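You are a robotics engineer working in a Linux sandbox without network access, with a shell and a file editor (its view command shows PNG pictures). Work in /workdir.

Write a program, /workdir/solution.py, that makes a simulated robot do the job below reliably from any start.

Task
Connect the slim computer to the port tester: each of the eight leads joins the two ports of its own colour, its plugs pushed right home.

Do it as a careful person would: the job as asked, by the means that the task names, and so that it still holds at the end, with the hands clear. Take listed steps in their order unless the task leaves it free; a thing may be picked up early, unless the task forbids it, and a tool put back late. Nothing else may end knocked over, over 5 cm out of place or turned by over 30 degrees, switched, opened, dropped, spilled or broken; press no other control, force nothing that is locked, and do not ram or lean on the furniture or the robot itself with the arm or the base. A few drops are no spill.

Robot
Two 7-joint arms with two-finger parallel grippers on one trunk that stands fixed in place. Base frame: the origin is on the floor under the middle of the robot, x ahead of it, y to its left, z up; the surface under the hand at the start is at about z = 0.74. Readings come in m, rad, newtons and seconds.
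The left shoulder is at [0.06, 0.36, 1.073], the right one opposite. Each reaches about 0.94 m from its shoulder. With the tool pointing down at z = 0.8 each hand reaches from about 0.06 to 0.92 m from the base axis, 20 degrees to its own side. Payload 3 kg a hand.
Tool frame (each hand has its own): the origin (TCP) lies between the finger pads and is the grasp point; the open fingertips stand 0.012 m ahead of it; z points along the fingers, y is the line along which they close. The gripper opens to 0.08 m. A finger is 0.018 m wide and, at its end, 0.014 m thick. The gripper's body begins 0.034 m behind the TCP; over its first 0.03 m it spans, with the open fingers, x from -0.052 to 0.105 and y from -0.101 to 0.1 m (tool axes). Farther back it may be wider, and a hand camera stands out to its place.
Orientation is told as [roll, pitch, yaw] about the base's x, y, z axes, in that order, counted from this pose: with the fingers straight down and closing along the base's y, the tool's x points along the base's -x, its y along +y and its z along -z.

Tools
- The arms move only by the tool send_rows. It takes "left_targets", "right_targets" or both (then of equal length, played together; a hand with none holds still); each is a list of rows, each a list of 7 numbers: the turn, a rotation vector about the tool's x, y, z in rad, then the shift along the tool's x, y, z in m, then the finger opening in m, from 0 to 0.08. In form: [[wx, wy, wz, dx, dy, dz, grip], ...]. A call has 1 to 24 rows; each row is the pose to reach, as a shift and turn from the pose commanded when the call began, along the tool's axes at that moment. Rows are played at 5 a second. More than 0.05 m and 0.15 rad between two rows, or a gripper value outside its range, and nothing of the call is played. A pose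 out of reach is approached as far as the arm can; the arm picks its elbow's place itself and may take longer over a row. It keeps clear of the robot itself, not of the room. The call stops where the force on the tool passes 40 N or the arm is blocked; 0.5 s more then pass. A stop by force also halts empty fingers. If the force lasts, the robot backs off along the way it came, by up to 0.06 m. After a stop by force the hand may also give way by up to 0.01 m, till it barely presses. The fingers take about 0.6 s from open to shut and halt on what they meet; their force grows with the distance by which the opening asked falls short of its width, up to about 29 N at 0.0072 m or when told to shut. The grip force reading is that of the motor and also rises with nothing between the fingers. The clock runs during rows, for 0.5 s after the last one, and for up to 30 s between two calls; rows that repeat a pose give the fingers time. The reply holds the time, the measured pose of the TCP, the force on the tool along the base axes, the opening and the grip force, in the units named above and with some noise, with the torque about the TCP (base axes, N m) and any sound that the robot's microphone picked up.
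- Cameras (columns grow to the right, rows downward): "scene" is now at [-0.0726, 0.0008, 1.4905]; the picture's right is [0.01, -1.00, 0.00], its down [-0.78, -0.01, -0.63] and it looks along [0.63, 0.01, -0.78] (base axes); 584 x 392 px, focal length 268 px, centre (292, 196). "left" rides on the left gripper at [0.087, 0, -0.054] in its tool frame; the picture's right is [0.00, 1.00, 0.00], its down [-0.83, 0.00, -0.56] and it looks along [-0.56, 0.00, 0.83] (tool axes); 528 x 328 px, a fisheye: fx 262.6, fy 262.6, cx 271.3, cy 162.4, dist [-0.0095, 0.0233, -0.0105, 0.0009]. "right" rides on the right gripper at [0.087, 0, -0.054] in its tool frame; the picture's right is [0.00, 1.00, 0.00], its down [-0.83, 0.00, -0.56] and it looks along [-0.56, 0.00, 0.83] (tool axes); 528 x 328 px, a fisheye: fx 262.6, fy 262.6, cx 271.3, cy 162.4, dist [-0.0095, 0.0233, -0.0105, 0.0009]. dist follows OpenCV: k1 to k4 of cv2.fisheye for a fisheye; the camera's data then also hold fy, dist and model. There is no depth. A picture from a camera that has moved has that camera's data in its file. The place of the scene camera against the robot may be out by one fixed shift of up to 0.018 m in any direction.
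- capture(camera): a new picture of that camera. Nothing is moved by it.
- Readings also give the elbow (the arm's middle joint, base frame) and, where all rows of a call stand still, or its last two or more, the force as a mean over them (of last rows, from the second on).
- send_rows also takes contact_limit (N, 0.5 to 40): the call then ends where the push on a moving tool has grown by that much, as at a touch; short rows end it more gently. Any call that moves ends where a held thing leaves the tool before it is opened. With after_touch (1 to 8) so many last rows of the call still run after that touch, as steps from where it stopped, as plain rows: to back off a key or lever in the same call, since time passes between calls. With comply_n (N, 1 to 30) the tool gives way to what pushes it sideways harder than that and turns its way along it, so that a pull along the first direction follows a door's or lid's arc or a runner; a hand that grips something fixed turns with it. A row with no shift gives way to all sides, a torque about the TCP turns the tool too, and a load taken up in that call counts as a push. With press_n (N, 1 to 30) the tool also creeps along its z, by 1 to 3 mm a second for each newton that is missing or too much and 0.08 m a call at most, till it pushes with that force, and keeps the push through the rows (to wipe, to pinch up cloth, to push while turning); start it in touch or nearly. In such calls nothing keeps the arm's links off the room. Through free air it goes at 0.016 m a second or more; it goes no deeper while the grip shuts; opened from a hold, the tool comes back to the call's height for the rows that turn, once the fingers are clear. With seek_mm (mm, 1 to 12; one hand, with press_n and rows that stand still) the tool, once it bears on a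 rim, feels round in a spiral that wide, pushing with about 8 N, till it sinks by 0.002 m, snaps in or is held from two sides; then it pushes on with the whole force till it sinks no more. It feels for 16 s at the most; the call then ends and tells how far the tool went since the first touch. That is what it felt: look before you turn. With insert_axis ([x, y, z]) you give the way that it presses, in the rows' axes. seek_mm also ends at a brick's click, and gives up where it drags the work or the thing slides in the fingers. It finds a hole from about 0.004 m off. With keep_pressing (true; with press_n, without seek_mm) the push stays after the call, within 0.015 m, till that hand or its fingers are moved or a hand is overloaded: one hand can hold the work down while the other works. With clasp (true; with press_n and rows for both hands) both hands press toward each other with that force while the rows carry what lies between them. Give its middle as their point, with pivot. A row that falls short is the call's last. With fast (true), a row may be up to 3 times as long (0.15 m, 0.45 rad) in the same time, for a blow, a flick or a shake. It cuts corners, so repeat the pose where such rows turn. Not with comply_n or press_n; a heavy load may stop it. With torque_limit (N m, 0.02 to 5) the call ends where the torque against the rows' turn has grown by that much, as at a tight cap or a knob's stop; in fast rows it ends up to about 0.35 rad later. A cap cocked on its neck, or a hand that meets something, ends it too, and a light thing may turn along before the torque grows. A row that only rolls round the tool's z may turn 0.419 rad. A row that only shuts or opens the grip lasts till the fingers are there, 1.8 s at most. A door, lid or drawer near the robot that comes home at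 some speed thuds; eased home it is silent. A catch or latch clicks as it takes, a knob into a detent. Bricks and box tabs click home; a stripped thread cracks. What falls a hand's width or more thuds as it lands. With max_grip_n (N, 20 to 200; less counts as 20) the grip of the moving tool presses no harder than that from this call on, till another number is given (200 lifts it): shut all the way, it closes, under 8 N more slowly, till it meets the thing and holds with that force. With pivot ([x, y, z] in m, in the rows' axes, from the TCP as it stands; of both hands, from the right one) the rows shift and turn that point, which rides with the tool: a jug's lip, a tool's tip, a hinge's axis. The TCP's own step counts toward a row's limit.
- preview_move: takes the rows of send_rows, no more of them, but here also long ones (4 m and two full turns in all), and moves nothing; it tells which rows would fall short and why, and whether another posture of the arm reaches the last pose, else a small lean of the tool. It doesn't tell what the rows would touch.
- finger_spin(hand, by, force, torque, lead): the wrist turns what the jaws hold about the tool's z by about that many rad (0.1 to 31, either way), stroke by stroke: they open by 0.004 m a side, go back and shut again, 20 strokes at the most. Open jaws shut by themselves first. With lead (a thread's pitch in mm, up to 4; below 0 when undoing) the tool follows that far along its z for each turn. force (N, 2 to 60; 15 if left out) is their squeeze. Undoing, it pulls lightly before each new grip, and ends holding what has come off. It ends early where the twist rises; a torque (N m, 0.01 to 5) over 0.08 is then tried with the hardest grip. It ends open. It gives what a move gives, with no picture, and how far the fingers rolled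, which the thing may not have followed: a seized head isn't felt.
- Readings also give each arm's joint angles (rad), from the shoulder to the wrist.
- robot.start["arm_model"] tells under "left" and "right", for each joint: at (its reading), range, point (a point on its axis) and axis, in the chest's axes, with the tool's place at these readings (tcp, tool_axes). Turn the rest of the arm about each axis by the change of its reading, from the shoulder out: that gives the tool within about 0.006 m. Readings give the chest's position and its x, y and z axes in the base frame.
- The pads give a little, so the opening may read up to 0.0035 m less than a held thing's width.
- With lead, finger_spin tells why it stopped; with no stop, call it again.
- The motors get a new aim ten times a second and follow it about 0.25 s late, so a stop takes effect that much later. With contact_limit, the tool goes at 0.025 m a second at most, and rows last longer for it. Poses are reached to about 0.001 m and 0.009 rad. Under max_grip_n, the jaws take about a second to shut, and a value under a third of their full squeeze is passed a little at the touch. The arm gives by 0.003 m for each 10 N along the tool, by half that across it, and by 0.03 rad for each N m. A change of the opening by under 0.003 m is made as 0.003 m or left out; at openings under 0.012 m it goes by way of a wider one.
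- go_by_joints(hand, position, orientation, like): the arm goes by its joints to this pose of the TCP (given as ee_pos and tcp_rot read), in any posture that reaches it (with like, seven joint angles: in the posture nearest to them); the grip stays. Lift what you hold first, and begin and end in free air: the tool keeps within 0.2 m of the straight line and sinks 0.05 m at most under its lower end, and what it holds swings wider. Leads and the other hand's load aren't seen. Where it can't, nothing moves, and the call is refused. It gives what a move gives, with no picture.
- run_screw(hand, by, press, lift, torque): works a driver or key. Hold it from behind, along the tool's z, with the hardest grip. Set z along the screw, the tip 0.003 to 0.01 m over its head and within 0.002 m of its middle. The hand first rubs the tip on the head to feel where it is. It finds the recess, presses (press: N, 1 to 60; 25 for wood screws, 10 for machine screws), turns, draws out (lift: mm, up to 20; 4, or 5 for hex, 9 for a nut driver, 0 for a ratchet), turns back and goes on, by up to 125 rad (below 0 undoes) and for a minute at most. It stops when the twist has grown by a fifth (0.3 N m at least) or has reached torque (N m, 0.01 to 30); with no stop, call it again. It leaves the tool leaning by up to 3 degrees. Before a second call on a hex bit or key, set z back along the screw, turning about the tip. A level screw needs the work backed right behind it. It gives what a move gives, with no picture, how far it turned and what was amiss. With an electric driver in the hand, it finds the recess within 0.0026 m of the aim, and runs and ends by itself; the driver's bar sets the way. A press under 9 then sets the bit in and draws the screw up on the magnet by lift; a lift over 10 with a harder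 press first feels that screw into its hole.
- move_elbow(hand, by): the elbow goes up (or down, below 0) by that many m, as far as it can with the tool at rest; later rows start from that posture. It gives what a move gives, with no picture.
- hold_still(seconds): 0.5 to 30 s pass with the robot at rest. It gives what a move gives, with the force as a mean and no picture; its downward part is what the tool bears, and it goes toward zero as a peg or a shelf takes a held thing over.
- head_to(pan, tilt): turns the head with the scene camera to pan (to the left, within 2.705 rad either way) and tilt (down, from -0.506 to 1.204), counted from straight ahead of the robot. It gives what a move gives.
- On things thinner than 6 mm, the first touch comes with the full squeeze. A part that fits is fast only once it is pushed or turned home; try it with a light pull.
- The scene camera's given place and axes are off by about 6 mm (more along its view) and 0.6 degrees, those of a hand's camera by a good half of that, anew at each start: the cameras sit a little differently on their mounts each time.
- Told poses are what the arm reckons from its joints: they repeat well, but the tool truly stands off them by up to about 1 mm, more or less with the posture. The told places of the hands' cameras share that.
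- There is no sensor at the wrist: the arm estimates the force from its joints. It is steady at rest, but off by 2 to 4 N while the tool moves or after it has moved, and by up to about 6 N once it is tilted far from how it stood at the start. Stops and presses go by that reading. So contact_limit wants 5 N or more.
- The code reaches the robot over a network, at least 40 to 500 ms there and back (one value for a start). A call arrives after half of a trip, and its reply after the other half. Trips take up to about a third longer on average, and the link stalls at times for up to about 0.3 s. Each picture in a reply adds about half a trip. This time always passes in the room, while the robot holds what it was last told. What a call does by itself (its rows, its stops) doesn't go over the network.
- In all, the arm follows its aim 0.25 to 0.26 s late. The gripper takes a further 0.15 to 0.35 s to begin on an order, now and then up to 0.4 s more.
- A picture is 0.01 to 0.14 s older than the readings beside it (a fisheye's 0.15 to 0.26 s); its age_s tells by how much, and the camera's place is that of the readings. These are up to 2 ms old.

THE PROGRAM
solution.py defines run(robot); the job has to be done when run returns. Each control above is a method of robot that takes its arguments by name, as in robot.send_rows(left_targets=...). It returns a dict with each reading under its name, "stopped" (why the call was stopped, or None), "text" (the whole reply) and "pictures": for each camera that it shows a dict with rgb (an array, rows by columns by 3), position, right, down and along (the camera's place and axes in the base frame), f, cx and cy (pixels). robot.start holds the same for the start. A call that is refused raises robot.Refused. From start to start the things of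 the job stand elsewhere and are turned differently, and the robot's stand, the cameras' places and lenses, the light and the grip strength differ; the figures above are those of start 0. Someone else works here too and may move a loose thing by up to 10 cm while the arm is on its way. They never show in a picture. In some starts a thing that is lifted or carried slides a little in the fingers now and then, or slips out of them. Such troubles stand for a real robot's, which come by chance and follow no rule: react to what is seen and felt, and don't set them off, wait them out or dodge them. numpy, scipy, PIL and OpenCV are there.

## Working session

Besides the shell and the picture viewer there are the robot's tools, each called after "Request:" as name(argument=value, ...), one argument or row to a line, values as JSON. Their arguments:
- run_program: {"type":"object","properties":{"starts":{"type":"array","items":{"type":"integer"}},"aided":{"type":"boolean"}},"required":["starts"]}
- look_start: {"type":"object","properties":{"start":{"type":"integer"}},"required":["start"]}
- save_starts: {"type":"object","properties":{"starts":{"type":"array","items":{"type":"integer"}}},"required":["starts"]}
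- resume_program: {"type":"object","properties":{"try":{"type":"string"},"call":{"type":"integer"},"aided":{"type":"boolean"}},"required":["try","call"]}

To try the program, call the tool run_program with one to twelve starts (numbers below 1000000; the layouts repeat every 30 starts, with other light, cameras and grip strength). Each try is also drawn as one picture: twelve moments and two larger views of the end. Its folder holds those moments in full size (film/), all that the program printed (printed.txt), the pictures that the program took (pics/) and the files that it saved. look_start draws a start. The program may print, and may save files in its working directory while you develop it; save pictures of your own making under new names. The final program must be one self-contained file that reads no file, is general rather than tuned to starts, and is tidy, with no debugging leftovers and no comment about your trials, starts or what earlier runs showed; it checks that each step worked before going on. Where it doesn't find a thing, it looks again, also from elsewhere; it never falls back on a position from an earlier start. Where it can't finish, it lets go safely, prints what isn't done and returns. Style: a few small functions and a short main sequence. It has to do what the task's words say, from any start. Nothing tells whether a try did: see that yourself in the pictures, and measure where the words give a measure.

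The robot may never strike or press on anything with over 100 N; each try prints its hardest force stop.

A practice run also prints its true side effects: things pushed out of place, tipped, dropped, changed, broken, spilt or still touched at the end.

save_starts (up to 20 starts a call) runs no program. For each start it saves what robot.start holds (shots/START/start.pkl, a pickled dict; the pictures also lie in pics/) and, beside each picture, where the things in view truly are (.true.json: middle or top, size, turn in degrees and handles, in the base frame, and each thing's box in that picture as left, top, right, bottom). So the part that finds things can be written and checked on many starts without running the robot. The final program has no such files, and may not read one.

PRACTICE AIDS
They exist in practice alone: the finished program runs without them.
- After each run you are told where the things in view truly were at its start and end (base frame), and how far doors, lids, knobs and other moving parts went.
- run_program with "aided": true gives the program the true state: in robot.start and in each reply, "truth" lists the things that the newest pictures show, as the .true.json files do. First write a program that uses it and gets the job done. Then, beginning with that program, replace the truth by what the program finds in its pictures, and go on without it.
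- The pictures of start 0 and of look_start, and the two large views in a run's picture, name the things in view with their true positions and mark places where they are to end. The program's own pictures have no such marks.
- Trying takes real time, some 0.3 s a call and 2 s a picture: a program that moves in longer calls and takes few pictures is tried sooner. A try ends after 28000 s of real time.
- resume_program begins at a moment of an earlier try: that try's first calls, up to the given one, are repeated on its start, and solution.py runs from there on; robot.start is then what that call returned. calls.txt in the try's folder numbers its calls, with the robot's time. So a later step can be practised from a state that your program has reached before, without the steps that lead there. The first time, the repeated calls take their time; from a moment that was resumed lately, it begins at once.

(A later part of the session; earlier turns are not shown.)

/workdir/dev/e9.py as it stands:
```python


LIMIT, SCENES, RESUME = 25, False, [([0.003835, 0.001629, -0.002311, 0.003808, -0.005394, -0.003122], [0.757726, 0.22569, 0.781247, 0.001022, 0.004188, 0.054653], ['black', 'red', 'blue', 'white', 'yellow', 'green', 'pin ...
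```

```bash
cd /workdir && cat dev/p7_handle.py dev/p8_main.py; cat dev/e7.py dev/dbg.py dev/mk.sh
```

```text
# ---------------------------------------------------------------- handling a plug

Held = namedtuple("Held", "colour frame width square ready")


def seize(hand, plug, way, play=0.006):
    """Come down on a plug and shut the fingers; tell whether they hold it."""
    hand.grip = way.width + play
    hand.go(hand.above(0.09), raised(way.frame, 0.075))
    if not hand.reach(raised(way.frame, 0.016)):
        return False
    hand.go(way.frame, step=0.003, rest=1, contact_limit=9)
    miss = between(way.frame, hand.tool)
    note("down", np.round(miss * 1000, 1), hand.force, hand.joints)  # dbg
    if np.linalg.norm(miss[:3]) > 0.0025:
        hand.look()  # dbg
        spread(hand)
        hand.look()  # dbg
        return False
    return shut_on(hand, plug, way)


def shut_on(hand, plug, way):
    """Shut the fingers and note how the plug sits in them."""
    kind, frame = KINDS[plug.colour], plug.frame
    if way.width == RELIEF_WIDTH:
        grip_relief(hand)
        frame = frame @ pose(kind.body + FINGER_WIDE / 2 + 0.0005 + local(frame, hand.tool[:3, 3])[0])
    else:
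        hand.set_grip(0)
    frame = np.linalg.inv(hand.tool) @ frame
    (x, _, z), (roll, pitch, _) = frame[:3, 3], angles(frame)
    square = -0.0018 < hand.width - way.width < 0.0008
    hand.held = Held(plug.colour, pose(x, 0, z, roll * (way.width == RELIEF_WIDTH and abs(roll) < 0.3), pitch), hand.width, square, square and way.direct)
    note("took", hand.side, plug.colour, hand.width, np.array([x, z, roll, pitch]), hand.force)  # dbg
    if not square: hand.look()  # dbg
    return holds(hand)


def grip_relief(hand):
    """Shut the fingers on a strain relief, right up against the plug's body, where it is thickest."""
    last = 0
    for _ in range(3):
        hand.set_grip(RELIEF_WIDTH + 0.003)
        hand.go(hand.aim @ pose(0.003), step=0.002, rest=1)
        hand.set_grip(0)
        note("   relief", hand.width)  # dbg
        if hand.width > RELIEF_WIDTH - 0.0005 or hand.width < last + 0.00015:
            break
        last = hand.width


def spread(hand):
    """Draw aside whatever the fingertips have come down on."""
    hand.go(raised(hand.tool, -0.002))
    hand.set_grip(hand.width + 0.04)


def holds(hand):
    return hand.held is not None and hand.width > 0.0045 and abs(hand.width - hand.held.width) < 0.0015


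def carrying(hand, frame):
    """The hand's pose that puts the held plug at a frame."""
    return frame @ np.linalg.inv(hand.held.frame)


def let_go(hand):
    hand.set_grip(np.clip(hand.width + 0.006, 0.012, OPEN))
    hand.held = None
    hand.go(raised(hand.aim, 0.02), step=0.008)


def put_down(hand, spot):
    """Carry the held plug low over the table, first away from the boxes, and lay it down."""
    kind = KINDS[hand.held.colour]
    at = carrying(hand, pose(*spot[:2, 3], TABLE + (kind.height if hand.held.square else kind.width) / 2 + 0.0005, yaw=heading(spot)))
    over = raised(at, 0.055)
    clear = pose(min(over[0, 3], hand.aim[0, 3]), hand.aim[1, 3], over[2, 3], pitch=angles(hand.aim)[1], yaw=heading(hand.aim))
    hand.go(clear, over, raised(at, 0.015), step=0.02)
    hand.go(at, step=0.004, contact_limit=8)
    hand.lies[hand.held.colour] = spot
    note("put", hand.numbers(at), np.round(between(at, hand.tool) * 1000, 1), hand.width)  # dbg


def rake(hand, way):
    hand.grip = 0.006
    hand.go(hand.above(0.11), raised(way.frame, 0.1))
    if hand.reach(raised(way.frame, 0.02)):
        hand.go(way.frame, step=0.004, rest=1, contact_limit=12)
        note("rake down", np.round(between(way.frame, hand.tool) * 1000, 1), hand.force, round(apart(way.frame, way.end), 3))  # dbg
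        hand.look()  # dbg
        hand.go(raised(way.end, max(hand.tool[2, 3] - way.end[2, 3] - 0.002, 0)), step=0.008, contact_limit=20)
        hand.look()  # dbg
    hand.go(raised(hand.aim, 0.015), step=0.005)


def tug(hand, way, spot):
    """Lift a plug by its cable and lower it onto a spot; if the cable goes taut, go back."""
    hand.grip = 0.018
    if hand.go(hand.above(0.11), raised(way.frame, 0.09), raised(way.frame, 0.03), step=0.03):
        hand.go(way.frame, step=0.003, rest=1, contact_limit=9)
        hand.set_grip(0)
        note("tug", hand.width, np.round(between(way.frame, hand.tool) * 1000, 1), hand.numbers(way.frame), hand.numbers(spot), way.end[0, 3])  # dbg
        hand.look()  # dbg
        lifted, down, height = raised(hand.aim, 0.04), raised(spot @ way.end, 0.03), min(-way.end[0, 3], 0.2)
        halfway = pose(*(lifted + down)[:2, 3] / 2, TABLE + 0.03 + height, yaw=heading(lifted))
        if hand.width > 0.0015 and not hand.go(lifted, halfway, raised(down @ pose(0.03), height), down, step=0.005, contact_limit=6):
            hand.look()  # dbg
            hand.go(pose(*0.3 * (lifted - hand.aim)[:3, 3]) @ hand.aim, step=0.02)
        hand.look()  # dbg


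def ease_back(hand, plan, plugs):
    """If the hand's box stands on a lead, push it back just far enough; tell whether it did."""
    lifted = place(hand.box, SLOTS[[0, -1]])[:, 2].max() - TABLE - PORT_HEIGHT
    right, left = overlap(hand, plan, plugs)
    length = min(max(right, left, 0) + 0.01, 0.036 - apart(hand.box, hand.first_box))
    note("overlap", hand.side, np.round(np.array([right, left, lifted, length]) * 1000, 1))  # dbg
    if hand.home or hand.tries["box"] >= 3 or length < 0.005 or lifted < 0.0022:
        return False
    touch = level(hand.box) @ pose(0, np.clip(left - right, -0.04, 0.04), 0.016)
    before, after = (touch @ pose(ahead, pitch=-0.5) @ pose(-FINGER_WIDE / 2, 0, FINGER_TIP) for ahead in (-0.01, length + 0.004))
    park(hand.other)
    hand.grip = 0
    hand.go(hand.above(0.15), raised(before, 0.07), before, step=0.025)
    hand.tries["box"] += 1 if hand.go(after, step=0.003, rest=1, contact_limit=33) else 3
    note("shoved", np.round((hand.tool - after)[:3, 3] * 1000, 1), hand.force)  # dbg
    hand.go(before, step=0.015)
    return True


def regrip(hand):
    """The other hand takes the held plug by its nose, which squares it, turns it flat if it is on edge and gives it back."""
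    helper, colour = hand.other, hand.held.colour
    kind, meeting = KINDS[colour], hand.middle() @ pose(-0.17, hand.out * 0.12, 0.13, pitch=-0.75, yaw=-hand.out * np.pi / 2)
    overlap = min(-np.linalg.inv(hand.held.frame)[0, 3] - FINGER_WIDE / 2 - 0.006, 0.014)
    nose = pose(FINGER_TIP - overlap, pitch=np.pi / 2) @ pose(yaw=hand.out * np.pi / 2)
    helper.grip = 0.032
    if not (hand.go(hand.above(0.12), carrying(hand, meeting), step=0.025, rest=2) and holds(hand)):
        return False
    meeting = hand.tool @ hand.held.frame
    if helper.go(meeting @ pose(0.07) @ nose, step=0.03) and helper.reach(meeting @ nose):
        helper.set_grip(0)
        note("regrip", helper.width, hand.width, np.round(between(meeting @ nose, helper.tool) * 1000, 1), helper.force, helper.joints, hand.joints)  # dbg
        helper.look()  # dbg
        if helper.width > kind.height - 0.003:
            hand.set_grip(0.032)
            hand.held = None
            helper.go(helper.aim, rest=2)
            turn = hand.out * np.pi / 2 * (not kind.round and helper.width > (kind.width + kind.height) / 2 - 0.0007)
            helper.go(*(helper.aim @ pose(yaw=yaw) for yaw in np.linspace(0, turn, 14)), rest=2)
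            plug = Plug(colour, helper.tool @ np.linalg.inv(nose @ pose(yaw=turn)), 1)
            by_relief = has_wide_neighbour(hand, colour)
            back = kind.body + FINGER_WIDE / 2 + 0.002 if by_relief else max(kind.body - 0.005, overlap + FINGER_WIDE / 2 + 0.006)
            way = Way("insert", 0, plug.frame @ pose(-back, 0, FINGER_TIP - 0.005), RELIEF_WIDTH if by_relief else kind.width, direct=True)
            hand.reach(way.frame)
            note("regrip2", helper.width, turn, helper.joints)  # dbg
            hand.look()  # dbg
            shut_on(hand, plug, way)
        helper.set_grip(0.032)
    helper.go(helper.aim @ pose(z=0.07), step=0.015)
    park(helper)
    return holds(hand) and hand.held.ready and gather([hand])


def gather(hands):
    """Carry the held plugs together to where they wait in front of their boxes."""
    waits = {hand: carrying(hand, hand.middle() @ pose(-0.13, hand.out * 0.22, 0.09, yaw=hand.out * 0.6)) for hand in hands}
    return move({hand: [pose(*0.2 * (wait - hand.aim)[:2, 3]) @ hand.above(0.09), wait] for hand, wait in waits.items()}, step=0.025)


def check_grip(hand, view):
    """Allow for what the held plug has moved in the fingers; tell whether it is fit to be inserted."""
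    held = hand.held
    higher, roll, ragged = front_edge(view, Plug(held.colour, hand.tool @ held.frame, 1))
    note("   edge", round(higher * 1000, 1), round(roll, 3), round(ragged * 1000, 2))  # dbg
    flat, doubt = not KINDS[held.colour].round, 0.01 if hand.width < 0.007 else 0.025
    if abs(higher) > 0.0035 or flat and ragged > 0.00025:
        return False
    higher, roll = higher - np.clip(higher, -0.0007, 0.0007), roll - np.clip(roll, -doubt, doubt)
    hand.held = held._replace(frame=held.frame @ pose(z=higher, roll=flat * roll))
    return True


def push(hand, home):
    """Push the held plug straight in, step by step, and wiggle it if it jams; tell how far it is past home."""
    axis, idle, rim = hand.box[:3, 0], hand.force, 0.002 - KINDS[hand.held.colour].tip
    ahead = depth = (hand.aim - home)[:3, 3] @ axis
    jams = 0
    for _ in range(20):
        force, gain = (idle - hand.force) @ axis, (hand.tool - home)[:3, 3] @ axis - depth
        depth, jams = depth + gain, jams + 1 if force > 16.5 and gain < 0.0005 else 0
        note("   push", np.round(ahead * 1000, 1), np.round((hand.tool - home)[:3, 3] @ hand.box[:3, :3] * 1000, 1), np.round(hand.force @ hand.box[:3, :3], 1), hand.width, jams)  # dbg
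        if depth > 0.0035 or jams == 3 or force > (12 if "snap" in hand.heard else 11 if depth < rim else 30):
            break
        if jams:
            hand.go(*(pose(*hand.box[:3, 1:3] @ (np.cos(t), 1.5 * np.sin(t)) * 0.0012) @ hand.aim for t in np.arange(9) * np.pi / 4), hand.aim)
        step = np.clip((20 - force) / 2800, 0, 0.002)
        ahead += step
        if not hand.go(raised(pose(*ahead * axis) @ home, SAG * max(force + 1400 * step, 0)), rest=1):
            break
    return depth


def feel_way_in(hand):
    """Try the port's middle and then round it; tell whether the plug snapped home."""
    colour = hand.held.colour
    hand.heard.discard("snap")
    for offset in ((0, 0), (0, 0.0015), (0, -0.0015), (0.0015, 0), (-0.0015, 0)):
        port = hand.port(colour) @ pose(0, *offset)
        if not hand.reach(carrying(hand, port @ pose(-KINDS[colour].tip - 0.002))) or not holds(hand):
            break
        depth = push(hand, carrying(hand, port))
        hand.go(hand.tool, rest=1)
        note("pushed", hand.side, colour, offset, round(depth * 1000, 1), hand.heard)  # dbg
        if "snap" in hand.heard or depth > 0:
            break
        hand.look()  # dbg
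    return "snap" in hand.heard


def plug_in(hand):
    """Put the held plug into its port, let go of it and park; if it will not snap home, go back to wait."""
    colour = hand.held.colour
    tip = KINDS[colour].tip
    hover = raised(carrying(hand, hand.port(colour) @ pose(-0.025)), 0.065)
    if hand.go(hover, step=0.03, rest=2) and holds(hand):
        view = hand.look()
        if follow_box(hand, view) and check_grip(hand, view):
            hand.go(carrying(hand, hand.port(colour) @ pose(-tip - 0.008)), step=0.015)
            if feel_way_in(hand):
                hand.set_grip(max(hand.width + 0.0031, 0.016 if hand.width < 0.007 else 0.012))
                hand.held = None
                hand.home.add(colour)
                hand.go(raised(hand.aim, 0.024), step=0.004)
                note("   off", hand.force)  # dbg
                park(hand)
                return True
            hand.go(carrying(hand, hand.port(colour) @ pose(-tip - 0.012)), step=0.005)
    gather([hand])
    return False
# ---------------------------------------------------------------- the job

End = namedtuple("End", "hand plug way")


def loose_plugs(hands, plan, plugs, colour):
    """Each hand's loose plug of a lead. One that isn't seen is taken to be where its cable goes out of sight."""
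    free = [hand for hand in hands if colour not in hand.home]
    likely = sorted((plug for plug in plugs if free and plug.colour == colour),
                    key=lambda plug: -plug.score - 0.7 * min(cable_of(plan, plug)[1].max(), 0.45))
    seen = sorted(likely[:len(free)], key=lambda plug: -plug.frame[1, 3])
    if len(seen) < len(free) and seen and local(hands[0].middle(), seen[0].frame[:3, 3])[1] < 0:
        free.reverse()
    found = dict(zip(free, seen))
    for hand in free:
        if hand not in found:
            points, along = trace(plan, colour, hand.other.lead_end(colour))
            found[hand] = Plug(colour, pose(*points[along.argmax()], yaw=heading(hand.box) + hand.out * np.pi / 2) @ pose(0.04), 0)
        hand.lies[colour] = found[hand].frame
    return found


def loose_ends(hands, plan, plugs):
    """The loose plugs that a hand can get at, each with the best way."""
    for colour in COLOURS:
        found = loose_plugs(hands, plan, plugs, colour)
        cramped = len(found) == 2 and apart(*(plug.frame for plug in found.values())) < 0.42
        for hand, plug in found.items():
            ways = [*grasps(hand, plan, plug), *rakes(hand, plan, plug)] if plug.score else []
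            way = cheapest(hand, plug, [*ways, *tugs(hand, plan, plug)], cramped)
            note("  end", colour, hand.side, round(plug.score, 2), np.round([*local(hand.middle(), plug.frame[:3, 3])[:2], heading(plug.frame)], 3), *((way.deed, round(way.cost, 2)) if way else ["NO WAY"]))  # dbg
            if way:
                yield End(hand, plug, way)


def job_cost(job, ends):
    """First a lead that is half in, then whatever frees a plug from the boxes, then the easy and near leads."""
    hand, plug, way = job[0]
    ahead, aside, _ = local(hand.middle(), [end.plug.frame[:3, 3] for end in job]).T
    cost = max(end.way.cost + 4 * max(1.1 - end.plug.score, 0) for end in job) - 4 * abs(aside).mean() - 3 * ahead.max()
    cost -= 8 * (plug.colour in hand.other.home) + 4 * beside_box(hand, plug) + 1.2 * (ahead.max() > -0.145)
    if way.deed != "insert":
        return cost - 5 * (ahead.max() > -0.125)
    return cost + 0.7 * any(end.plug.colour != plug.colour and local(hand.middle(), end.plug.frame[:3, 3])[0] > -0.145
                            and end.hand.out * local(end.hand.port(plug.colour), end.plug.frame[:3, 3])[1] < 0.07 for end in ends)


def next_job(hands, plan, plugs):
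    """The ends to take next: all the loose ends of one lead, or one end that has to be freed first."""
    ends = list(loose_ends(hands, plan, plugs))
    jobs = [[end] for end in ends if end.way.deed != "insert"]
    for colour in COLOURS:
        ready = [end for end in ends if end.plug.colour == colour and end.way.deed == "insert"]
        if ready and len(ready) == sum(colour not in hand.home for hand in hands):
            jobs.append(sorted(ready, key=lambda end: -end.way.cost))
    return min(jobs, key=lambda job: job_cost(job, ends), default=None)


def take_up(end, plan):
    """Look closely at a plug and lift it, or draw it into the open; tell whether it is held to be inserted."""
    hand, plug, way = end
    note("JOB", hand.side, plug.colour, way.deed, round(way.cost, 2))  # dbg
    if way.deed != "tug":
        plug, near = examine(hand, plug)
        doubts = hand.tries[end.plug.colour, "look"]
        unsure = plug is None or plug.score < 0.65 - 0.04 * doubts
        hand.tries[end.plug.colour, "look"] += unsure
        if plug is None or unsure and not doubts:
            way = None
        else:
            way = cheapest(hand, plug, [*grasps(hand, near, plug), *rakes(hand, plan, plug)], way.deed != "insert" or unsure)
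        note("WAY", way and (way.deed, round(way.cost, 2), way.width, np.round(between(level(plug.frame), way.frame)[[0, 2, 4]], 4)))  # dbg
    hand.tries.update((end.plug.colour, deed) for deed in ([way.deed] if way else ["insert", "move", "rake"]))
    if way and way.deed == "rake":
        rake(hand, way)
    elif way and way.deed == "tug":
        tug(hand, way, free_spot(hand, plan, plug.colour))
    elif way and seize(hand, plug, way):
        return hand.go(raised(hand.aim, 0.03), step=0.008) and holds(hand) and way.deed == "insert"
    return False


def lay_aside(hand, plan):
    if holds(hand):
        put_down(hand, free_spot(hand, plan, hand.held.colour))
    let_go(hand)
    park(hand)


def do_job(job, plan):
    """Take the ends and plug them in; one that will not go in is gripped anew with the help of the other hand."""
    hands = [end.hand for end in job]
    park(hands[0].other)
    taken = all(take_up(end, plan) for end in job) and gather(hands)
    if taken:
        hands = [hand for hand in hands if not (holds(hand) and hand.held.ready and plug_in(hand))]
    for hand in hands:
        helped = taken and not hand.other.held
        if not (helped and any(holds(hand) and regrip(hand) and plug_in(hand) for _ in range(2))):
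            lay_aside(hand, plan)


def take_out(hand, colour, plan):
    """Draw a plug that hangs half out of its port right out, and lay it on the table."""
    plug = Plug(colour, hand.port(colour) @ pose(-0.008, 0, -0.005), 0)
    relief = plug.frame @ pose(-KINDS[colour].body - FINGER_WIDE / 2 - 0.003, 0, 0.005)
    if seize(hand, plug, Way("move", 0, relief, RELIEF_WIDTH), play=0.016):
        hand.go(hand.aim @ pose(-0.015), hand.aim @ pose(-0.03, 0, 0.04), step=0.005)
    lay_aside(hand, plan)


def inspect(hand, plan):
    """Look down on the hand's row of ports; tell whether all its plugs are still right home."""
    park(hand.other)
    hand.grip = OPEN
    hand.go(hand.above(0.17), level(hand.box) @ pose(-0.004, hand.out * 0.05, 0.11, yaw=-hand.out * np.pi / 2), rest=2)
    view = hand.look()
    if agreement(view, hand.box, hand.order).mean() < 0.2:
        return False
    loose = {colour for colour in hand.home if not body_shows(view, hand.port(colour), colour, 0.0045)}
    hand.home -= loose
    for colour in loose:
        if body_shows(view, hand.port(colour), colour, 0.02):
            take_out(hand, colour, plan)
    hand.heard.clear()
    return not loose


def advance(hands):
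    """Look, and do one step of the job; tell whether there may be more to do."""
    plan, plugs = survey(hands)
    if any(ease_back(hand, plan, plugs) for hand in hands):
        return True
    job = next_job(hands, plan, plugs)
    if job is None or any("pop" in hand.heard for hand in hands):
        intact = all([inspect(hand, plan) for hand in hands])
        return job is not None or not intact
    do_job(job, plan)
    checkpoint(hands)  # dbg
    return True


def find_boxes(hands):
    park(*hands)
    for hand in hands:
        looks = [pose(x, hand.out * y, TABLE + 0.26) for x, y in ((0.55, 0.16), (0.62, 0.1), (0.48, 0.22), (0.66, 0.2))]
        found = any(study_box(hand, look) for look in looks)
        park(hand)
        if not found:
            return False
    return True


def run(robot):
    hands = left, right = Hand(robot, "left"), Hand(robot, "right")
    left.other, right.other = right, left
    if not resumed(hands) and not find_boxes(hands):
        return
    find_edge(hands)
    for _ in range(LIMIT):
        if not advance(hands):
            break
    park(*hands)
    for hand in hands:
        missing = [colour for colour in COLOURS if colour not in hand.home]
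        if missing:
            print(f"Not plugged in on the {hand.side}:", ", ".join(missing))


LIMIT, SCENES, RESUME = 40, False, None


# ---- development wrapper
import pickle as _pk, time as _tm, traceback as _tb
np.set_printoptions(precision=4, suppress=True, linewidth=170)
_LOG = open("log.txt", "w")
_PICS = {}
_STATE = {"calls": 0, "t": 0.0, "last": {}}
_print = print
def note(*a):
    _print(f"[{_STATE['calls']} t={_STATE['t']:.0f} p{len(_PICS)}]", *a, file=_LOG, flush=True)
class _Spy:
    def __init__(s, r): s._r = r; s.start = r.start; s.Refused = r.Refused; _STATE["last"] = r.start
    def __getattr__(s, name):
        f = getattr(s._r, name)
        def call(**kw):
            rep = f(**kw); _STATE["calls"] += 1
            if name == "capture":
                c = kw["camera"]; p = dict(rep["pictures"][c]); l = _STATE["last"]
                if c != "scene": p.update(tcp=l[c + "_ee_pos"], rot=l[c + "_tcp_rot"], w=l[c + "_width"])
                p["truth"] = rep.get("truth"); p["side"] = c
                _PICS[f"{len(_PICS)}"] = p
            elif "time" in rep and "left_ee_pos" in rep:
                _STATE["t"] = rep["time"]; _STATE["last"] = rep
                odd = [l for l in rep["text"].split("\n") if l and not l.startswith(("left_", "right_", "time", "chest", "head", "truth", "left j", "right j", "stops so"))]
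                if odd: note("   reply:", " | ".join(odd)[:400])
            return rep
        return call
_run = run
def run(robot):
    try: _run(_Spy(robot))
    except Exception: _print(_tb.format_exc()[-1500:])
    finally: _pk.dump(_PICS, open("pics.pkl", "wb"))
print = note
def dump_plan(plan, plugs):
    im = np.uint8(np.clip(plan.rgb / plan.sum, 0, 255)).copy()
    tints = np.array([k.tint for k in KINDS.values()]); tints[0] = (0, 1.4, 1.4)
    im2 = np.uint8(np.clip(plan.like @ tints * 170, 0, 255))
    im = np.ascontiguousarray(im[::-1, ::-1]); im2 = np.ascontiguousarray(im2[::-1, ::-1])
    for p in plugs:
        kd = KINDS[p.colour]
        uv = np.array(im.shape[1::-1]) - 1 - plan.cells(place(p.frame, [(0, kd.width / 2, 0), (-kd.body, kd.width / 2, 0), (-kd.body, -kd.width / 2, 0), (0, -kd.width / 2, 0), (kd.tip, 0, 0)]))
        cv2.polylines(im2, [np.int32(uv * 8)], True, (255, 255, 255), 1, cv2.LINE_AA, 3)
        cv2.putText(im2, f"{p.colour[:3]}{p.score:.2f}", tuple(np.int32(uv[0] + (-20, -12))), 0, .4, (255, 255, 255), 1)
    tag = "s" if plan.step > 0.0009 else "e"
    cv2.imwrite(f"{tag}{len(_PICS):03d}.jpg", np.hstack([im, im2])[..., ::-1], [1, 92])
def snap_scene(hand):
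    if SCENES: hand.robot.capture(camera="scene")
def checkpoint(hands):
    note("CHECKPOINT", _STATE["calls"], [(h.mount.round(6).tolist(), h.numbers(h.box).round(6).tolist(), h.order, sorted(h.home)) for h in hands])
def resumed(hands):
    if not RESUME: return False
    for h, (m, b, o, home) in zip(hands, RESUME):
        h.mount, h.box, h.order, h.home = np.array(m), pose(*b), o, set(home); h.first_box = h.box
    return True
#!/bin/bash
cd /workdir
out=""
for f in dev/p[0-9]_*.py; do [ -n "$out" ] && out+=$'\n\n\n'; out+="$(cat $f)"; done
echo "$out" > tmp/lib.py
cp tmp/lib.py solution.py
[ -n "$1" ] && cat dev/$1.py >> solution.py
cat dev/dbg.py >> solution.py
python3 -m py_compile solution.py
```

```bash
cd /workdir && ls; ls -d */037* 2>/dev/null; cat dev/j.sh dev/jobs.py dev/x5.py; cat dev/t_gap.py
```

```text
__pycache__
dev
old
pics
runs
shots
solution.py
start0
tmp
runs/037_start100
runs/037_start101
runs/037_start120
runs/037_start126
runs/037_start127
runs/037_start129
#!/bin/bash
cd /workdir; python3 dev/jobs.py "$@" | grep -v -E "^ +[0-9]+ (table|overlap)" | sed -E 's/stopped in row /stop/g; s/ \((left|right) hand\)//g; s/: the force on the tool changed by as m[a-z ]*/ soft/g; s/: the force on the tool passed its l[a-z ]*/ HARD/g; s/hand out of reach[^>]*/far/g; s/: the held thing left the t[^>]*/ LOST/g; s/^( +[0-9]+ (left|right) [0-9.]+ [a-z]+) \[[^]]*\]/\1/' | cut -c1-${W:-250}
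import sys,re
# one line per job
for run in sys.argv[1:]:
    print('==',run); cur=''
    for l in open(f'/workdir/runs/{run}/log.txt'):
        m=re.match(r'\[(\d+) t=\d+ p(\d+)\] (.*)',l)
        if not m: continue
        c,p,t=m.groups(); t=re.sub(r' +',' ',t).strip().replace('[ ','[').replace(' ]',']')
        if t.startswith('JOB'):
            if cur: print(cur)
            w=t.split(); cur=f'{c} p{p} {w[1][0].upper()}{w[2][:3]} {w[3]} {w[4]}:'
        elif t.startswith('fit'):
            w=t.split(); cur+=f' fit{w[2]}'; ro=float(re.findall(r'-?[\d.]+',t.split('[')[2])[0]); cur+=f' roll{ro:.1f}' if abs(ro)>.15 else ''
            e=[float(x) for x in re.findall(r'-?[\d.]+',t[t.rindex('['):])]
            if max(e)>2.2: cur+=f' up{e}'
        elif t.startswith('WAY'):
            m=re.match(r"WAY \('(\w+)', (?:np.float64\()?([-\d.]+)\)?, ([\d.]+), array\(\[(.*)\]",t)
            if m:
                v=[float(x) for x in m[4].split(',')]; cur+=f' {m[1]}({m[2]} b{-v[0]*1000:.0f}'+(f' p{v[2]:.2f}' if abs(v[2])>.01 else '')+')'
            elif 'rake' in t: cur+=' rake'
            else: cur+=' NOWAY'
        elif t.startswith('down') or t.startswith('rake down'):
            z=float(re.findall(r'-?[\d.]+',t)[2]); cur+=f' dn{z}' if abs(z)>1 else ''
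            if t.startswith('rake'): cur+=' len'+t.split()[-1]
        elif t.startswith('took'): cur+=f' w{float(t.split()[3])*1000:.1f}'
        elif t.startswith('pushed'):
            w=t.replace(', ',',').split(); cur+=f' {"OK" if "snap" in t else "x"}{w[4]}'
        elif t.startswith('push '):
            if t.endswith(' 1') and not cur.endswith('~'): cur+=' ~'
        elif t.startswith('put'): cur+=' put'
        elif t.startswith('relief'): cur+=f' r{float(t.split()[1])*1000:.1f}'
        elif t.startswith('edge'): cur+=' e'+'/'.join(t.split()[1:3])+('!' if float(t.split()[3])>.25 else '')
        elif t.startswith(('regrip','tug')): cur+=' '+' '.join(t.split()[:2])
        elif t.startswith('reply'):
            if 'heard: snap' not in t or '|' in t: cur+=' <'+re.sub(r'the commanded pose.*','',t[7:]).replace('heard: ','')[:70]+'>'
        elif t.startswith('box'):
            v=[float(x) for x in re.findall(r'-?[\d.]+',t[t.index('['):t.index(']')])]
            if max(map(abs,v[:3]))>1.5 or abs(v[5])>15 or int(t.split()[2])<90: cur+=f' BOX{t.split()[1][0]}{t.split()[2]}{[v[0],v[1],v[2],v[5]]}'
        elif t.startswith('end') :
            if 'NO WAY' in t: cur+=' noway:'+t.split()[2][0].upper()+t.split()[1][:3]
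        elif t.startswith(('CHECK','joints')) or t.startswith('shows') and float(t.split()[3])>.8: pass
        elif t.startswith('overlap') and int(c)>50 and float(re.findall(r'-?[\d.]+',t)[2])<1.5: pass
        elif t.startswith('off'):
            v=[abs(float(x)) for x in re.findall(r'-?[\d.]+',t)]; cur+=' '+t if max(v)>4 else ''
        else:
            if cur: print(cur); cur=''
            print('  ',c,t[:150])
    if cur: print(cur)


LIMIT, SCENES, RESUME = 40, False, None
_check, _drops = check_grip, Counter()


def check_grip(hand, view):
    colour = hand.held.colour
    case = len(hand.home), colour in hand.other.home
    if case in ((2, True), (4, False), (5, True), (7, True)) and not _drops[case]:
        _drops[case] += 1
        hand.set_grip(0.04)
        hand.set_grip(0)
        note("DROPPED", hand.side, colour, case)
        return False
    return _check(hand, view)
import sys,re
sys.argv=sys.argv[:1]+sys.argv[1:]
RUN=sys.argv[1]; keys=sys.argv[2:]
exec(open('/workdir/dev/t_survey.py').read().split("if __name__")[0])
P=pickle.load(open(f'/workdir/runs/{RUN}/pics.pkl','rb'))
hands=L,Rr=Hand(R,"left"),Hand(R,"right"); L.other,Rr.other=Rr,L
l=[l for l in open(f'/workdir/runs/{RUN}/log.txt') if 'CHECKPOINT' in l][-1]
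for h,(mo,b,o,home) in zip(hands,eval(re.sub(r'.*CHECKPOINT \d+ ','',l))): h.mount,h.box,h.order,h.home=np.array(mo),pose(*b),o,set(home)
for k in keys:
    p=P[k]; h=L if p['side']=='left' else Rr; v=view(h,p)
    grey=table_grey(v.colour_at(place(h.box,grid(np.linspace(-0.1,-0.01,10),np.linspace(-.13,.13,20),[-PORT_HEIGHT]))))
    out=[]
    for c in h.order:
        kd=KINDS[c]
        f=lambda xs: likeness(v.colour_at(place(h.port(c),grid(xs,np.linspace(-1,1,5)*(kd.width/2-0.002),[0]))),grey)[:,COLOURS.index(c)].mean()
        out.append(f"{c[:3]} {f([-.0055,-.0045,-.0035]):.2f}/{f([-.02,-.017,-.014]):.2f}")
    print(k,p['side'],grey,*out)
```

```bash
cd /workdir && W=200 dev/j.sh 037_start120 | head -70
```

```text
== 037_start120
   20 left 4.6 blaredbluwhiyelgrepinora [0.6149 0.1839 0.7813 0.0051 0.0027 -0.057] 0.17 [1.0, 0.7, 0.9, 0.8, 1.0, 0.8, 0.8]
   39 right 5.1 blublayelredpinwhioragre [0.6088 -0.1244 0.7819 -0. 0.0079 -0.1097] 0.19 [1.0, 0.7, 0.9, 0.8, 0.8, 0.8, 0.7]
50 p22 Rgre move 1.45: fit0.83 move(1.38 b1) w8.8 <stop4 soft> put
72 p28 Lgre rake 3.8: fit0.81 rake len0.082
94 p36 Rora insert 1.0: fit0.83 insert(1.0 b21) w8.6
105 p38 Lora insert 0.0: fit0.84 insert(0.0 b21) w8.8 e0.3/-0.011 ~ OK1.3 e0.0/-0.02 OK0.3
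166 p46 Rblu insert 0.2: fit0.89 move(1.38 b1) w15.2 <stop4 soft> put
191 p52 Lblu insert 0.71: fit0.89 insert(0.0 b23) w15.2
201 p54 Rblu insert 0.0: fit0.89 insert(0.0 b23) w15.2 e-1.1/-0.003 OK0.0 e-0.3/0.001 ~ OK1.0
254 p62 Rred insert 1.0: fit0.91 insert(1.06 b27) w19.2
263 p64 Lred insert 0.21: fit0.9 insert(0.21 b39) r6.0 w6.0 e0.2/0.001 ~ OK0.6
   297 DROPPED left red (2, True)
309 p72 Lred rake 4.5: fit0.89 rake dn1.1 len0.067
331 p80 Lred tug 4.74: <stop12 soft> tug 0.0032
350 p86 Lred insert 1.01: fit0.78 roll0.3 up[3.3, 3.1] insert(1.01 b39) r6.2 w6.2 e3.8/-0.049! regrip 0.0218 regrip2 0.0218 r6.0 w6.0 e0.8/0.038! regrip 0.0192 regrip2 0.0104 r6.2 w6.2 e-0.3/-0.001 OK
432 p99 Lpin insert 0.0: fit0.78 insert(0.0 b21) w8.8
442 p101 Rpin insert 0.0: fit0.8 insert(0.0 b21) w8.8 e0.1/0.034 OK0.7 e0.1/-0.054 OK0.8
499 p109 Lyel insert 1.39: fit0.82 insert(1.12 b27) dn2.4
524 p117 Lbla insert 0.21: fit0.87 insert(0.21 b41) r6.0 w6.0
536 p119 Rbla insert 0.0: fit0.86 insert(0.0 b25) w10.8 <thud>
   550 DROPPED left black (4, False)
 e-0.1/-0.039 OK1.5
578 p127 Lbla rake 1.3: fit0.87 up[-0.7, 3.5] rake dn1.6 len0.084
599 p135 Lbla rake 2.1: fit0.88 rake len0.072 <stop7 soft>
620 p143 Lbla rake 2.4: fit0.88 up[-0.6, 3.5] rake len0.059
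648 p155 Lbla insert 1.01: fit0.87 up[0.2, 3.3] insert(1.01 b41) r6.0 w6.0 e0.2/-0.063 OK-1.8
683 p162 Lwhi insert 0.21: fit0.85 roll0.2 insert(0.21 b39) r6.0 w6.0
695 p164 Rwhi insert 0.0: fit0.88 insert(0.0 b23) w15.2 e-0.3/-0.005 OK0.3 <thud>
   725 DROPPED right white (5, True)
736 p172 Rwhi tug 4.33: <stop12 soft> tug 0.003
761 p182 Rwhi insert 0.8: fit0.85 roll1.6 move(1.2 b23) w8.4 put <thud>
784 p189 Rwhi insert 0.8: fit0.85 up[1.5, 13.5] move(2.03 b17) w15.2 <stop4 soft> put
805 p195 Rwhi insert 0.8: fit0.88 up[0.5, 7.2] insert(0.8 b22) w15.2 e-2.4/0.043 ~ OK0.8
843 p202 Lyel move 2.27: fit0.79 move(2.73 b24) <stop7 soft> dn3.6
865 p210 Lyel insert 2.86: fit0.83 insert(2.33 b36) <stop7 soft> dn4.9
890 p218 Lyel insert 3.11: fit0.87 insert(2.81 b36) dn2.0 r6.4 w6.4
902 p220 Ryel insert 0.21: fit0.87 insert(0.23 b36) r6.0 w6.0 e6.4/0.005 e0.6/0.017 OK-0.1 <stop5 LOST>
961 p232 Lyel move 3.0: fit0.76 roll0.2 up[4.8, 6.2] move(3.0 b20) w14.4 put <pop, pop> BOXl130[-29.4, -29.8, -0.1, 238.6] BOXr134[-0.8, 2.3, -0.1, -8.1]
   992 shows white 0.0045 0.78
   992 shows black 0.0045 0.52
   995 shows black 0.0045 0.0
   995 shows black 0.02 0.0
1008 p252 Rbla tug 2.82: tug 0.0032
1036 p262 Lyel tug 6.33: <stop12 soft> tug 0.003
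1054 p268 Rbla insert 0.8: fit0.87 insert(0.8 b25) w10.8 e0.6/-0.048 OK0.7
1090 p275 Lyel insert 2.61: fit0.86 insert(2.61 b36) r5.8 w5.8 e0.5/0.009 x-14.0 x-14.0 x-13.9 OK-0.7
1153 p285 Lgre move 1.35: fit0.81 move(1.35 b6) w8.8 put
1175 p291 Lgre insert 0.0: fit0.81 insert(0.0 b21) w8.8
1185 p293 Rgre insert 0.0: fit0.82 insert(0.0 b21) w8.8 e-0.9/-0.0 OK0.5 <thud>
   1220 DROPPED right green (7, True)
1232 p301 Rgre tug 3.38: tug 0.0028
1252 p307 Rgre insert 0.8: fit0.82 insert(0.93 b21) w8.6 e0.4/-0.031 OK-0.1
   1291 shows white 0.0045 0.8
   1291 shows black 0.0045 0.36
```

```bash
cd /workdir; sed -n 1,12p dev/mplans.py; sed -n 1,15p dev/plans.py; cat dev/res.sh dev/xres.sh
```

```text
import sys,cv2,numpy as np
# RUN:key ... ; colour half of survey plans, cropped
f=float(sys.argv[1]); n=int(sys.argv[2]); ims=[]
for a in sys.argv[3:]:
    if ':' in a: run,k=a.split(':')
    else: k=a
    im=cv2.imread(f'runs/{run}/s{int(k):03d}.jpg'); im=im[60:470,90:im.shape[1]//2-90]
    im=cv2.resize(im,None,fx=f,fy=f,interpolation=cv2.INTER_AREA); cv2.putText(im,f'{run[-3:]}:{k}',(5,20),0,.6,(0,255,255),2); ims.append(im)
while len(ims)%n: ims.append(ims[0]*0)
cv2.imwrite('tmp/a.png',np.vstack([np.hstack(ims[i:i+n]) for i in range(0,len(ims),n)]))
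import sys,cv2,numpy as np,glob
d=f'runs/{sys.argv[1]}'; kind=sys.argv[2]; f=float(sys.argv[3]); n=int(sys.argv[4]); keys=sys.argv[5:]
half = kind.endswith('h'); kind=kind[0]
fs=[f'{d}/{kind}{int(k):03d}.jpg' for k in keys] or sorted(glob.glob(f'{d}/{kind}[0-9]*.jpg'))
ims=[]
for p in fs:
    im=cv2.imread(p)
    if half: im=im[:,:im.shape[1]//2]
    im=cv2.resize(im,None,fx=f,fy=f,interpolation=cv2.INTER_AREA if f<1 else cv2.INTER_CUBIC); cv2.putText(im,p.split('/')[-1][:-4],(5,20),0,.6,(0,255,255),2); ims.append(im)
h=max(i.shape[0] for i in ims); w=max(i.shape[1] for i in ims)
ims=[cv2.copyMakeBorder(i,0,h-i.shape[0],0,w-i.shape[1],0) for i in ims]
while len(ims)%n: ims.append(ims[0]*0)
cv2.imwrite('tmp/a.png',np.vstack([np.hstack(ims[i:i+n]) for i in range(0,len(ims),n)]))
#!/bin/bash
# res.sh RUN CALL LIMIT : build for resuming at a checkpoint
cd /workdir
R=$(grep "CHECKPOINT $2 " runs/$1/log.txt | sed "s/.*CHECKPOINT $2 //")
[ -z "$R" ] && { echo no such checkpoint; exit 1; }
printf "\n\nLIMIT, SCENES, RESUME = $3, False, %s\n" "$R" > dev/e9.py
dev/mk.sh e9
#!/bin/bash
# xres.sh RUN CALL XFILE : experiment from a checkpoint
cd /workdir
R=$(grep "CHECKPOINT $2 " runs/$1/log.txt | sed "s/.*CHECKPOINT $2 //")
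printf "\n\nLIMIT, SCENES, RESUME = 1, False, %s\n" "$R" > dev/e9.py
cat dev/$3.py >> dev/e9.py
dev/mk.sh e9
```

```bash
cd /workdir && grep -n "shows black" runs/037_start120/log.txt; cat dev/sheet.py; python3 dev/sheet.py 037_start120 1.5 2 $(grep "shows black 0.0045" runs/037_start120/log.txt | sed -E 's/.* p([0-9]+)\].*/\1/' | awk '{print $1-1}')
```

```text
807:[992 t=1738 p243]    shows black 0.0045 0.52
814:[995 t=1746 p244]    shows black 0.0045 0.0
819:[995 t=1746 p244]    shows black 0.02 0.0
1025:[1291 t=2277 p315]    shows black 0.0045 0.36
1033:[1295 t=2288 p316]    shows black 0.0045 1.0
import sys,pickle,cv2,numpy as np
P=pickle.load(open(f'runs/{sys.argv[1]}/pics.pkl','rb'))
f=float(sys.argv[2]); n=int(sys.argv[3]); keys=sys.argv[4:] or list(P)
ims=[]
for k in keys:
    im=P[k]['rgb']
    im=im[::-1,::-1] if P[k].get('model') else im[40:368,28:556]
    im=cv2.resize(im,None,fx=f,fy=f,interpolation=cv2.INTER_CUBIC); cv2.putText(im,k,(30,25),0,0.7,(255,255,0),2); ims.append(im)
while len(ims)%n: ims.append(ims[0]*0)
cv2.imwrite('tmp/a.png',np.vstack([np.hstack(ims[i:i+n]) for i in range(0,len(ims),n)])[...,::-1])
```

View /workdir/tmp/a.png

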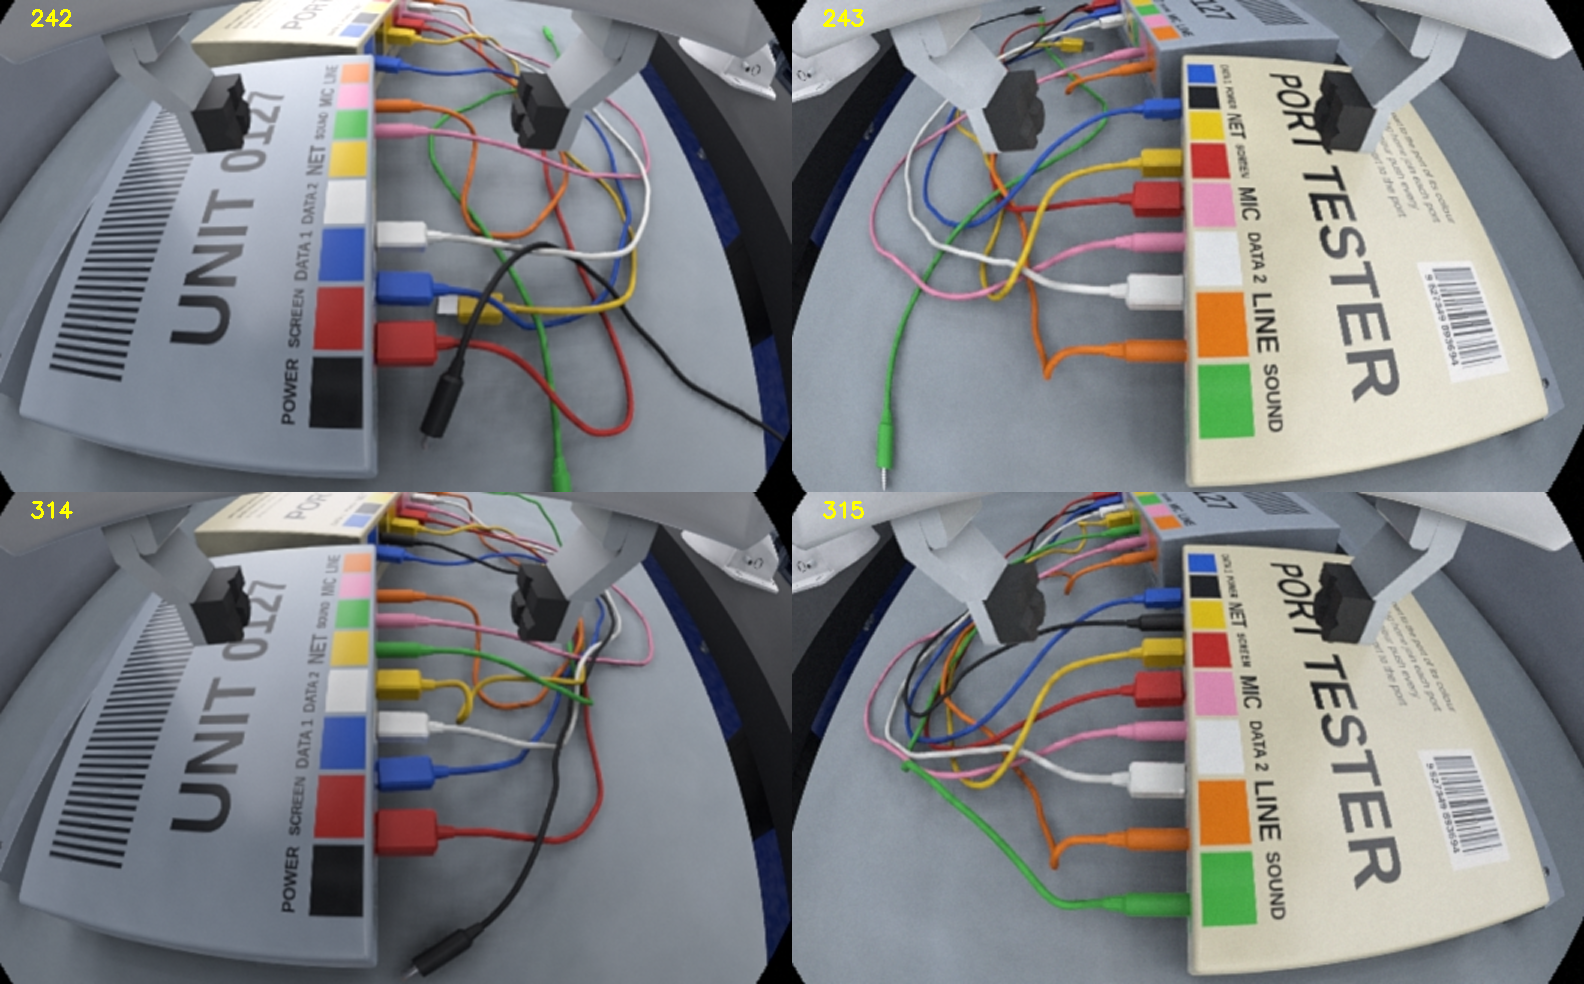

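```bash
cd /workdir && for r in 101 126; do W=230 dev/j.sh 037_start$r | grep -n -B2 -A1 -E "pop|BOX" | head -24; done; grep -n -B8 "pop" runs/037_start126/log.txt | cut -c1-200 | head -24;  grep -n -B8 "pop" runs/037_start101/log.txt | cut -c1-200 | head -24
```

```text
10-165 p62 Lgre insert 0.0: fit0.83 insert(0.0 b21) w8.9 e0.8/0.015 OK0.7 e-1.8/-0.015 ~ OK0.5
11-221 p70 Rora insert 0.12: fit0.82 insert(0.06 b25) w8.9
12:231 p72 Lora insert 0.0: fit0.84 insert(0.0 b21) w9.1 e1.1/0.018 OK0.7 e0.6/0.022 x-13.6 x-13.3 ~ OK4.4 BOXl166[0.7, -2.2, 0.2, 16.6]
13-309 p82 Lred insert 0.0: fit0.91 insert(0.0 b23) w19.2
--
26-562 p138 Lpin tug 4.4: <stop12 soft> tug 0.0031 <stop7 soft>
27-586 p149 Lpin insert 1.8: fit0.38 NOWAY
28:606 p159 Lpin insert 2.6: fit0.36 move(3.0 b21) dn1.6 w5.5 <pop> put <pop, thud> BOXl164[-2.3, 17.2, -0.1, -58.0] BOXr5[-137.0, 119.8, 6.0, -134.7]
29-   633 shows white 0.0045 0.0
30-   633 shows white 0.02 0.0
31: BOXr12[-142.7, 160.8, -3.8, -3.1]
32:644 p172 Lpin insert 1.69: fit0.78 up[-1.1, 2.8] insert(1.84 b14) w9.1 e-0.4/0.012 OK0.7 BOXr8[-139.6, 120.0, -1.6, -155.2]
33:687 p183 Lwhi move 1.38: fit0.83 move(2.2 b23) w15.1 put BOXl168[0.7, -0.8, 1.7, -0.9] BOXr8[-166.4, -55.9, -0.4, -230.5]
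34:715 p193 Lwhi insert 0.8: fit0.85 insert(0.8 b23) w15.4 e1.1/-0.005 OK-1.0 BOXr7[-167.3, -53.6, 0.3, -245.3]
35:753 p204 Lblu move 1.23: fit0.89 move(1.23 b19) w15.4 put BOXr6[-166.5, -54.1, -2.1, -226.6]
36:781 p214 Rblu insert 1.0: fit0.87 insert(1.0 b23) <stop4 HARD> BOXr8[-165.7, 149.5, -2.8, 135.2]
37:806 p224 Rblu insert 1.8: fit0.88 insert(1.8 b23) <stop4 HARD> BOXr13[-11.6, 191.8, 0.2, 123.6]
38:832 p234 Rblu move 2.2: fit0.88 move(2.2 b23) <stop4 soft> dn20.5 BOXr8[-30.0, 201.3, -3.4, -385.0]
39:860 p246 Rblu insert 2.6: fit0.87 insert(2.6 b23) <stop4 HARD> BOXr23[-6.4, 125.3, 2.9, 118.7]
40:886 p256 Rblu move 3.0: fit0.89 move(3.0 b23) <stop4 HARD> BOXr15[-12.8, 186.6, 2.7, 136.2]
41-908 p266 Lbla insert 1.21: fit0.86 insert(1.21 b41) r6.0 w6.0
42:920 p268 Rbla insert 0.0: fit0.85 insert(0.0 b25) w10.8 e1.2/-0.009 OK3.0 BOXr32[0.5, 135.2, -0.2, 156.9] regrip 0.011 regrip2 0.011 w10.8 BOXr40[1.4, 135.0, -0.3, 166.8] regrip 0.011 regrip2 0.011 w10.8 BOXr27[1.0, 134.6, 0.4, 17
43:1011 p286 Rbla insert 0.8: fit0.87 up[0.7, 4.0] insert(0.8 b25) <stop4 HARD> BOXr5[-171.1, 151.9, 4.0, 189.1]
44:1033 p296 Rbla move 1.2: fit0.87 up[0.6, 3.8] move(1.2 b25) <stop4 HARD> BOXr8[-161.8, 122.2, -2.4, 167.8]
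27- e-0.9/-0.005 ~ OK0.2
28-572 p144 Lyel insert 4.73: fit0.83 roll-0.3 up[3.4, 12.6] move(4.26 b22) w0.0 <stop1 HARD>
29:592 p151 Lyel insert 3.92: fit0.82 roll-0.2 up[2.0, 7.0] insert(3.92 b26) <stop7 soft> dn5.5 <pop>
30-   615 shows blue 0.0045 0.0
--
34-721 p192 Lblu insert 1.89: fit0.58 roll1.8 NOWAY
35-741 p202 Lblu insert 2.6: fit0.58 roll1.8 move(2.15 b6) <stop6 soft> dn9.3
36:769 p214 Lblu insert 2.6: fit0.53 roll0.2 up[2.5, 4.5] move(3.8 b23) dn1.4 w17.4 <stop4 soft> put <pop> BOXl13[-25.7, -129.5, 1.0, -320.2] BOXr3[-196.3, -141.1, 2.0, -413.9] BOXl13[-133.5, 19.8, -1.2, 264.5] BOXr4[-194.0, -142.4, 
37-   1087 Not plugged in on the left: red, blue, white, yellow, pink
579-[591 t=937 p151]   end pink right 1.5 [-0.209 -0.387 -1.603] insert 0.0
580-[592 t=942 p151] JOB left yellow insert 3.92
581-[593 t=943 p151]    joints [-0.005  1.058  0.686  1.19  -0.492  1.37   0.541]
582-[595 t=945 p152]    joints [-0.22   0.958  0.682  1.379 -0.504  1.309  0.415]
583-[596 t=945 p153] fit yellow 0.82 [0.6628 0.1238 0.7485] [-0.2401  0.1993 -0.1527] 1.0 [2. 7.]
584-[596 t=945 p153] WAY ('insert', 3.92, 0.015, array([-0.0265,  0.0123,  0.    ]))
585-[599 t=951 p153]    reply: stopped in row 7 (left hand): the force on the tool changed by as much as was asked; the commanded pose now lies on the row's line, as far along as the tool got
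586-[599 t=951 p153] down [ 0.5 -0.8  5.5  3.   3.   4.7] [0.8 0.1 2.1] [-0.215  0.846  0.616  1.854 -0.749  0.695  0.698]
587:[606 t=963 p155]    reply: heard: pop
--
704-[770 t=1262 p214]    joints [ 0.031  0.785  0.442  1.599 -0.042  0.953  1.136]
705-[772 t=1263 p215]    joints [-0.15   0.517  0.478  2.066  0.044  0.775  0.991]
706-[773 t=1263 p216] fit blue 0.53 [0.5958 0.086  0.747 ] [0.2263 0.0727 0.7856] 1.0 [2.5 4.5]
707-[773 t=1263 p216] WAY ('move', 3.8, 0.016, array([-0.0229,  0.0107,  0.    ]))
708-[777 t=1271 p216] down [-0.4 -0.   1.4 -0.  -3.  -3.6] [ 3.6 -0.4  3.9] [ 0.253  0.684  0.239  1.998 -0.332  0.492  1.517]
709-[778 t=1273 p216] took left blue 0.0174 [ 0.0234 -0.0117  0.2213  0.0727] [1.4 0.2 5. ]
710-[782 t=1280 p217]    reply: stopped in row 4 (left hand): the force on the tool changed by as much as was asked; the commanded pose now lies on the row's line, as far along as the tool got
711-[782 t=1280 p217] put [ 0.5904  0.3013  0.7585  0.     -0.0727  1.5708] [-14.9  -2.    8.2 -13.6  18.9 -24.6] 0.0022
712:[785 t=1288 p217]    reply: heard: pop
572-[605 t=1054 p159]   end pink left 1.11 [-0.212  0.029 -2.483] insert 2.6
573-[606 t=1061 p159] JOB left pink insert 2.6
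574-[607 t=1066 p159]    joints [-0.058  0.302  0.716  2.464 -0.995  0.592 -0.976]
575-[609 t=1068 p160]    joints [ 0.112  0.581  0.672  2.051 -0.977  0.812 -1.028]
576-[610 t=1068 p161] fit pink 0.36 [0.485  0.0027 0.7434] [ 0.0037  0.0647 -1.6299] 1.0 [-1.6  0.1]
577-[610 t=1068 p161] WAY ('move', 3.0, 0.01, array([-0.021 ,  0.0103,  0.    ]))
578-[614 t=1077 p161] down [ 0.3  1.2  1.6  2.  -3.  -2.1] [1.4 0.7 3.3] [ 0.054  0.689  0.545  2.152 -0.761  0.496 -0.443]
579-[615 t=1084 p161] took left pink 0.0055 [ 0.0206 -0.0115 -0.004   0.002 ] [3.4 0.3 3. ]
580:[618 t=1091 p162]    reply: heard: pop
581-[620 t=1094 p162] put [ 0.4668  0.1759  0.757   0.     -0.002   1.5708] [ -6.8  -6.1   4.6 -21.   19.   -1.6] 0.0041
582:[623 t=1103 p162]    reply: heard: pop, thud
```

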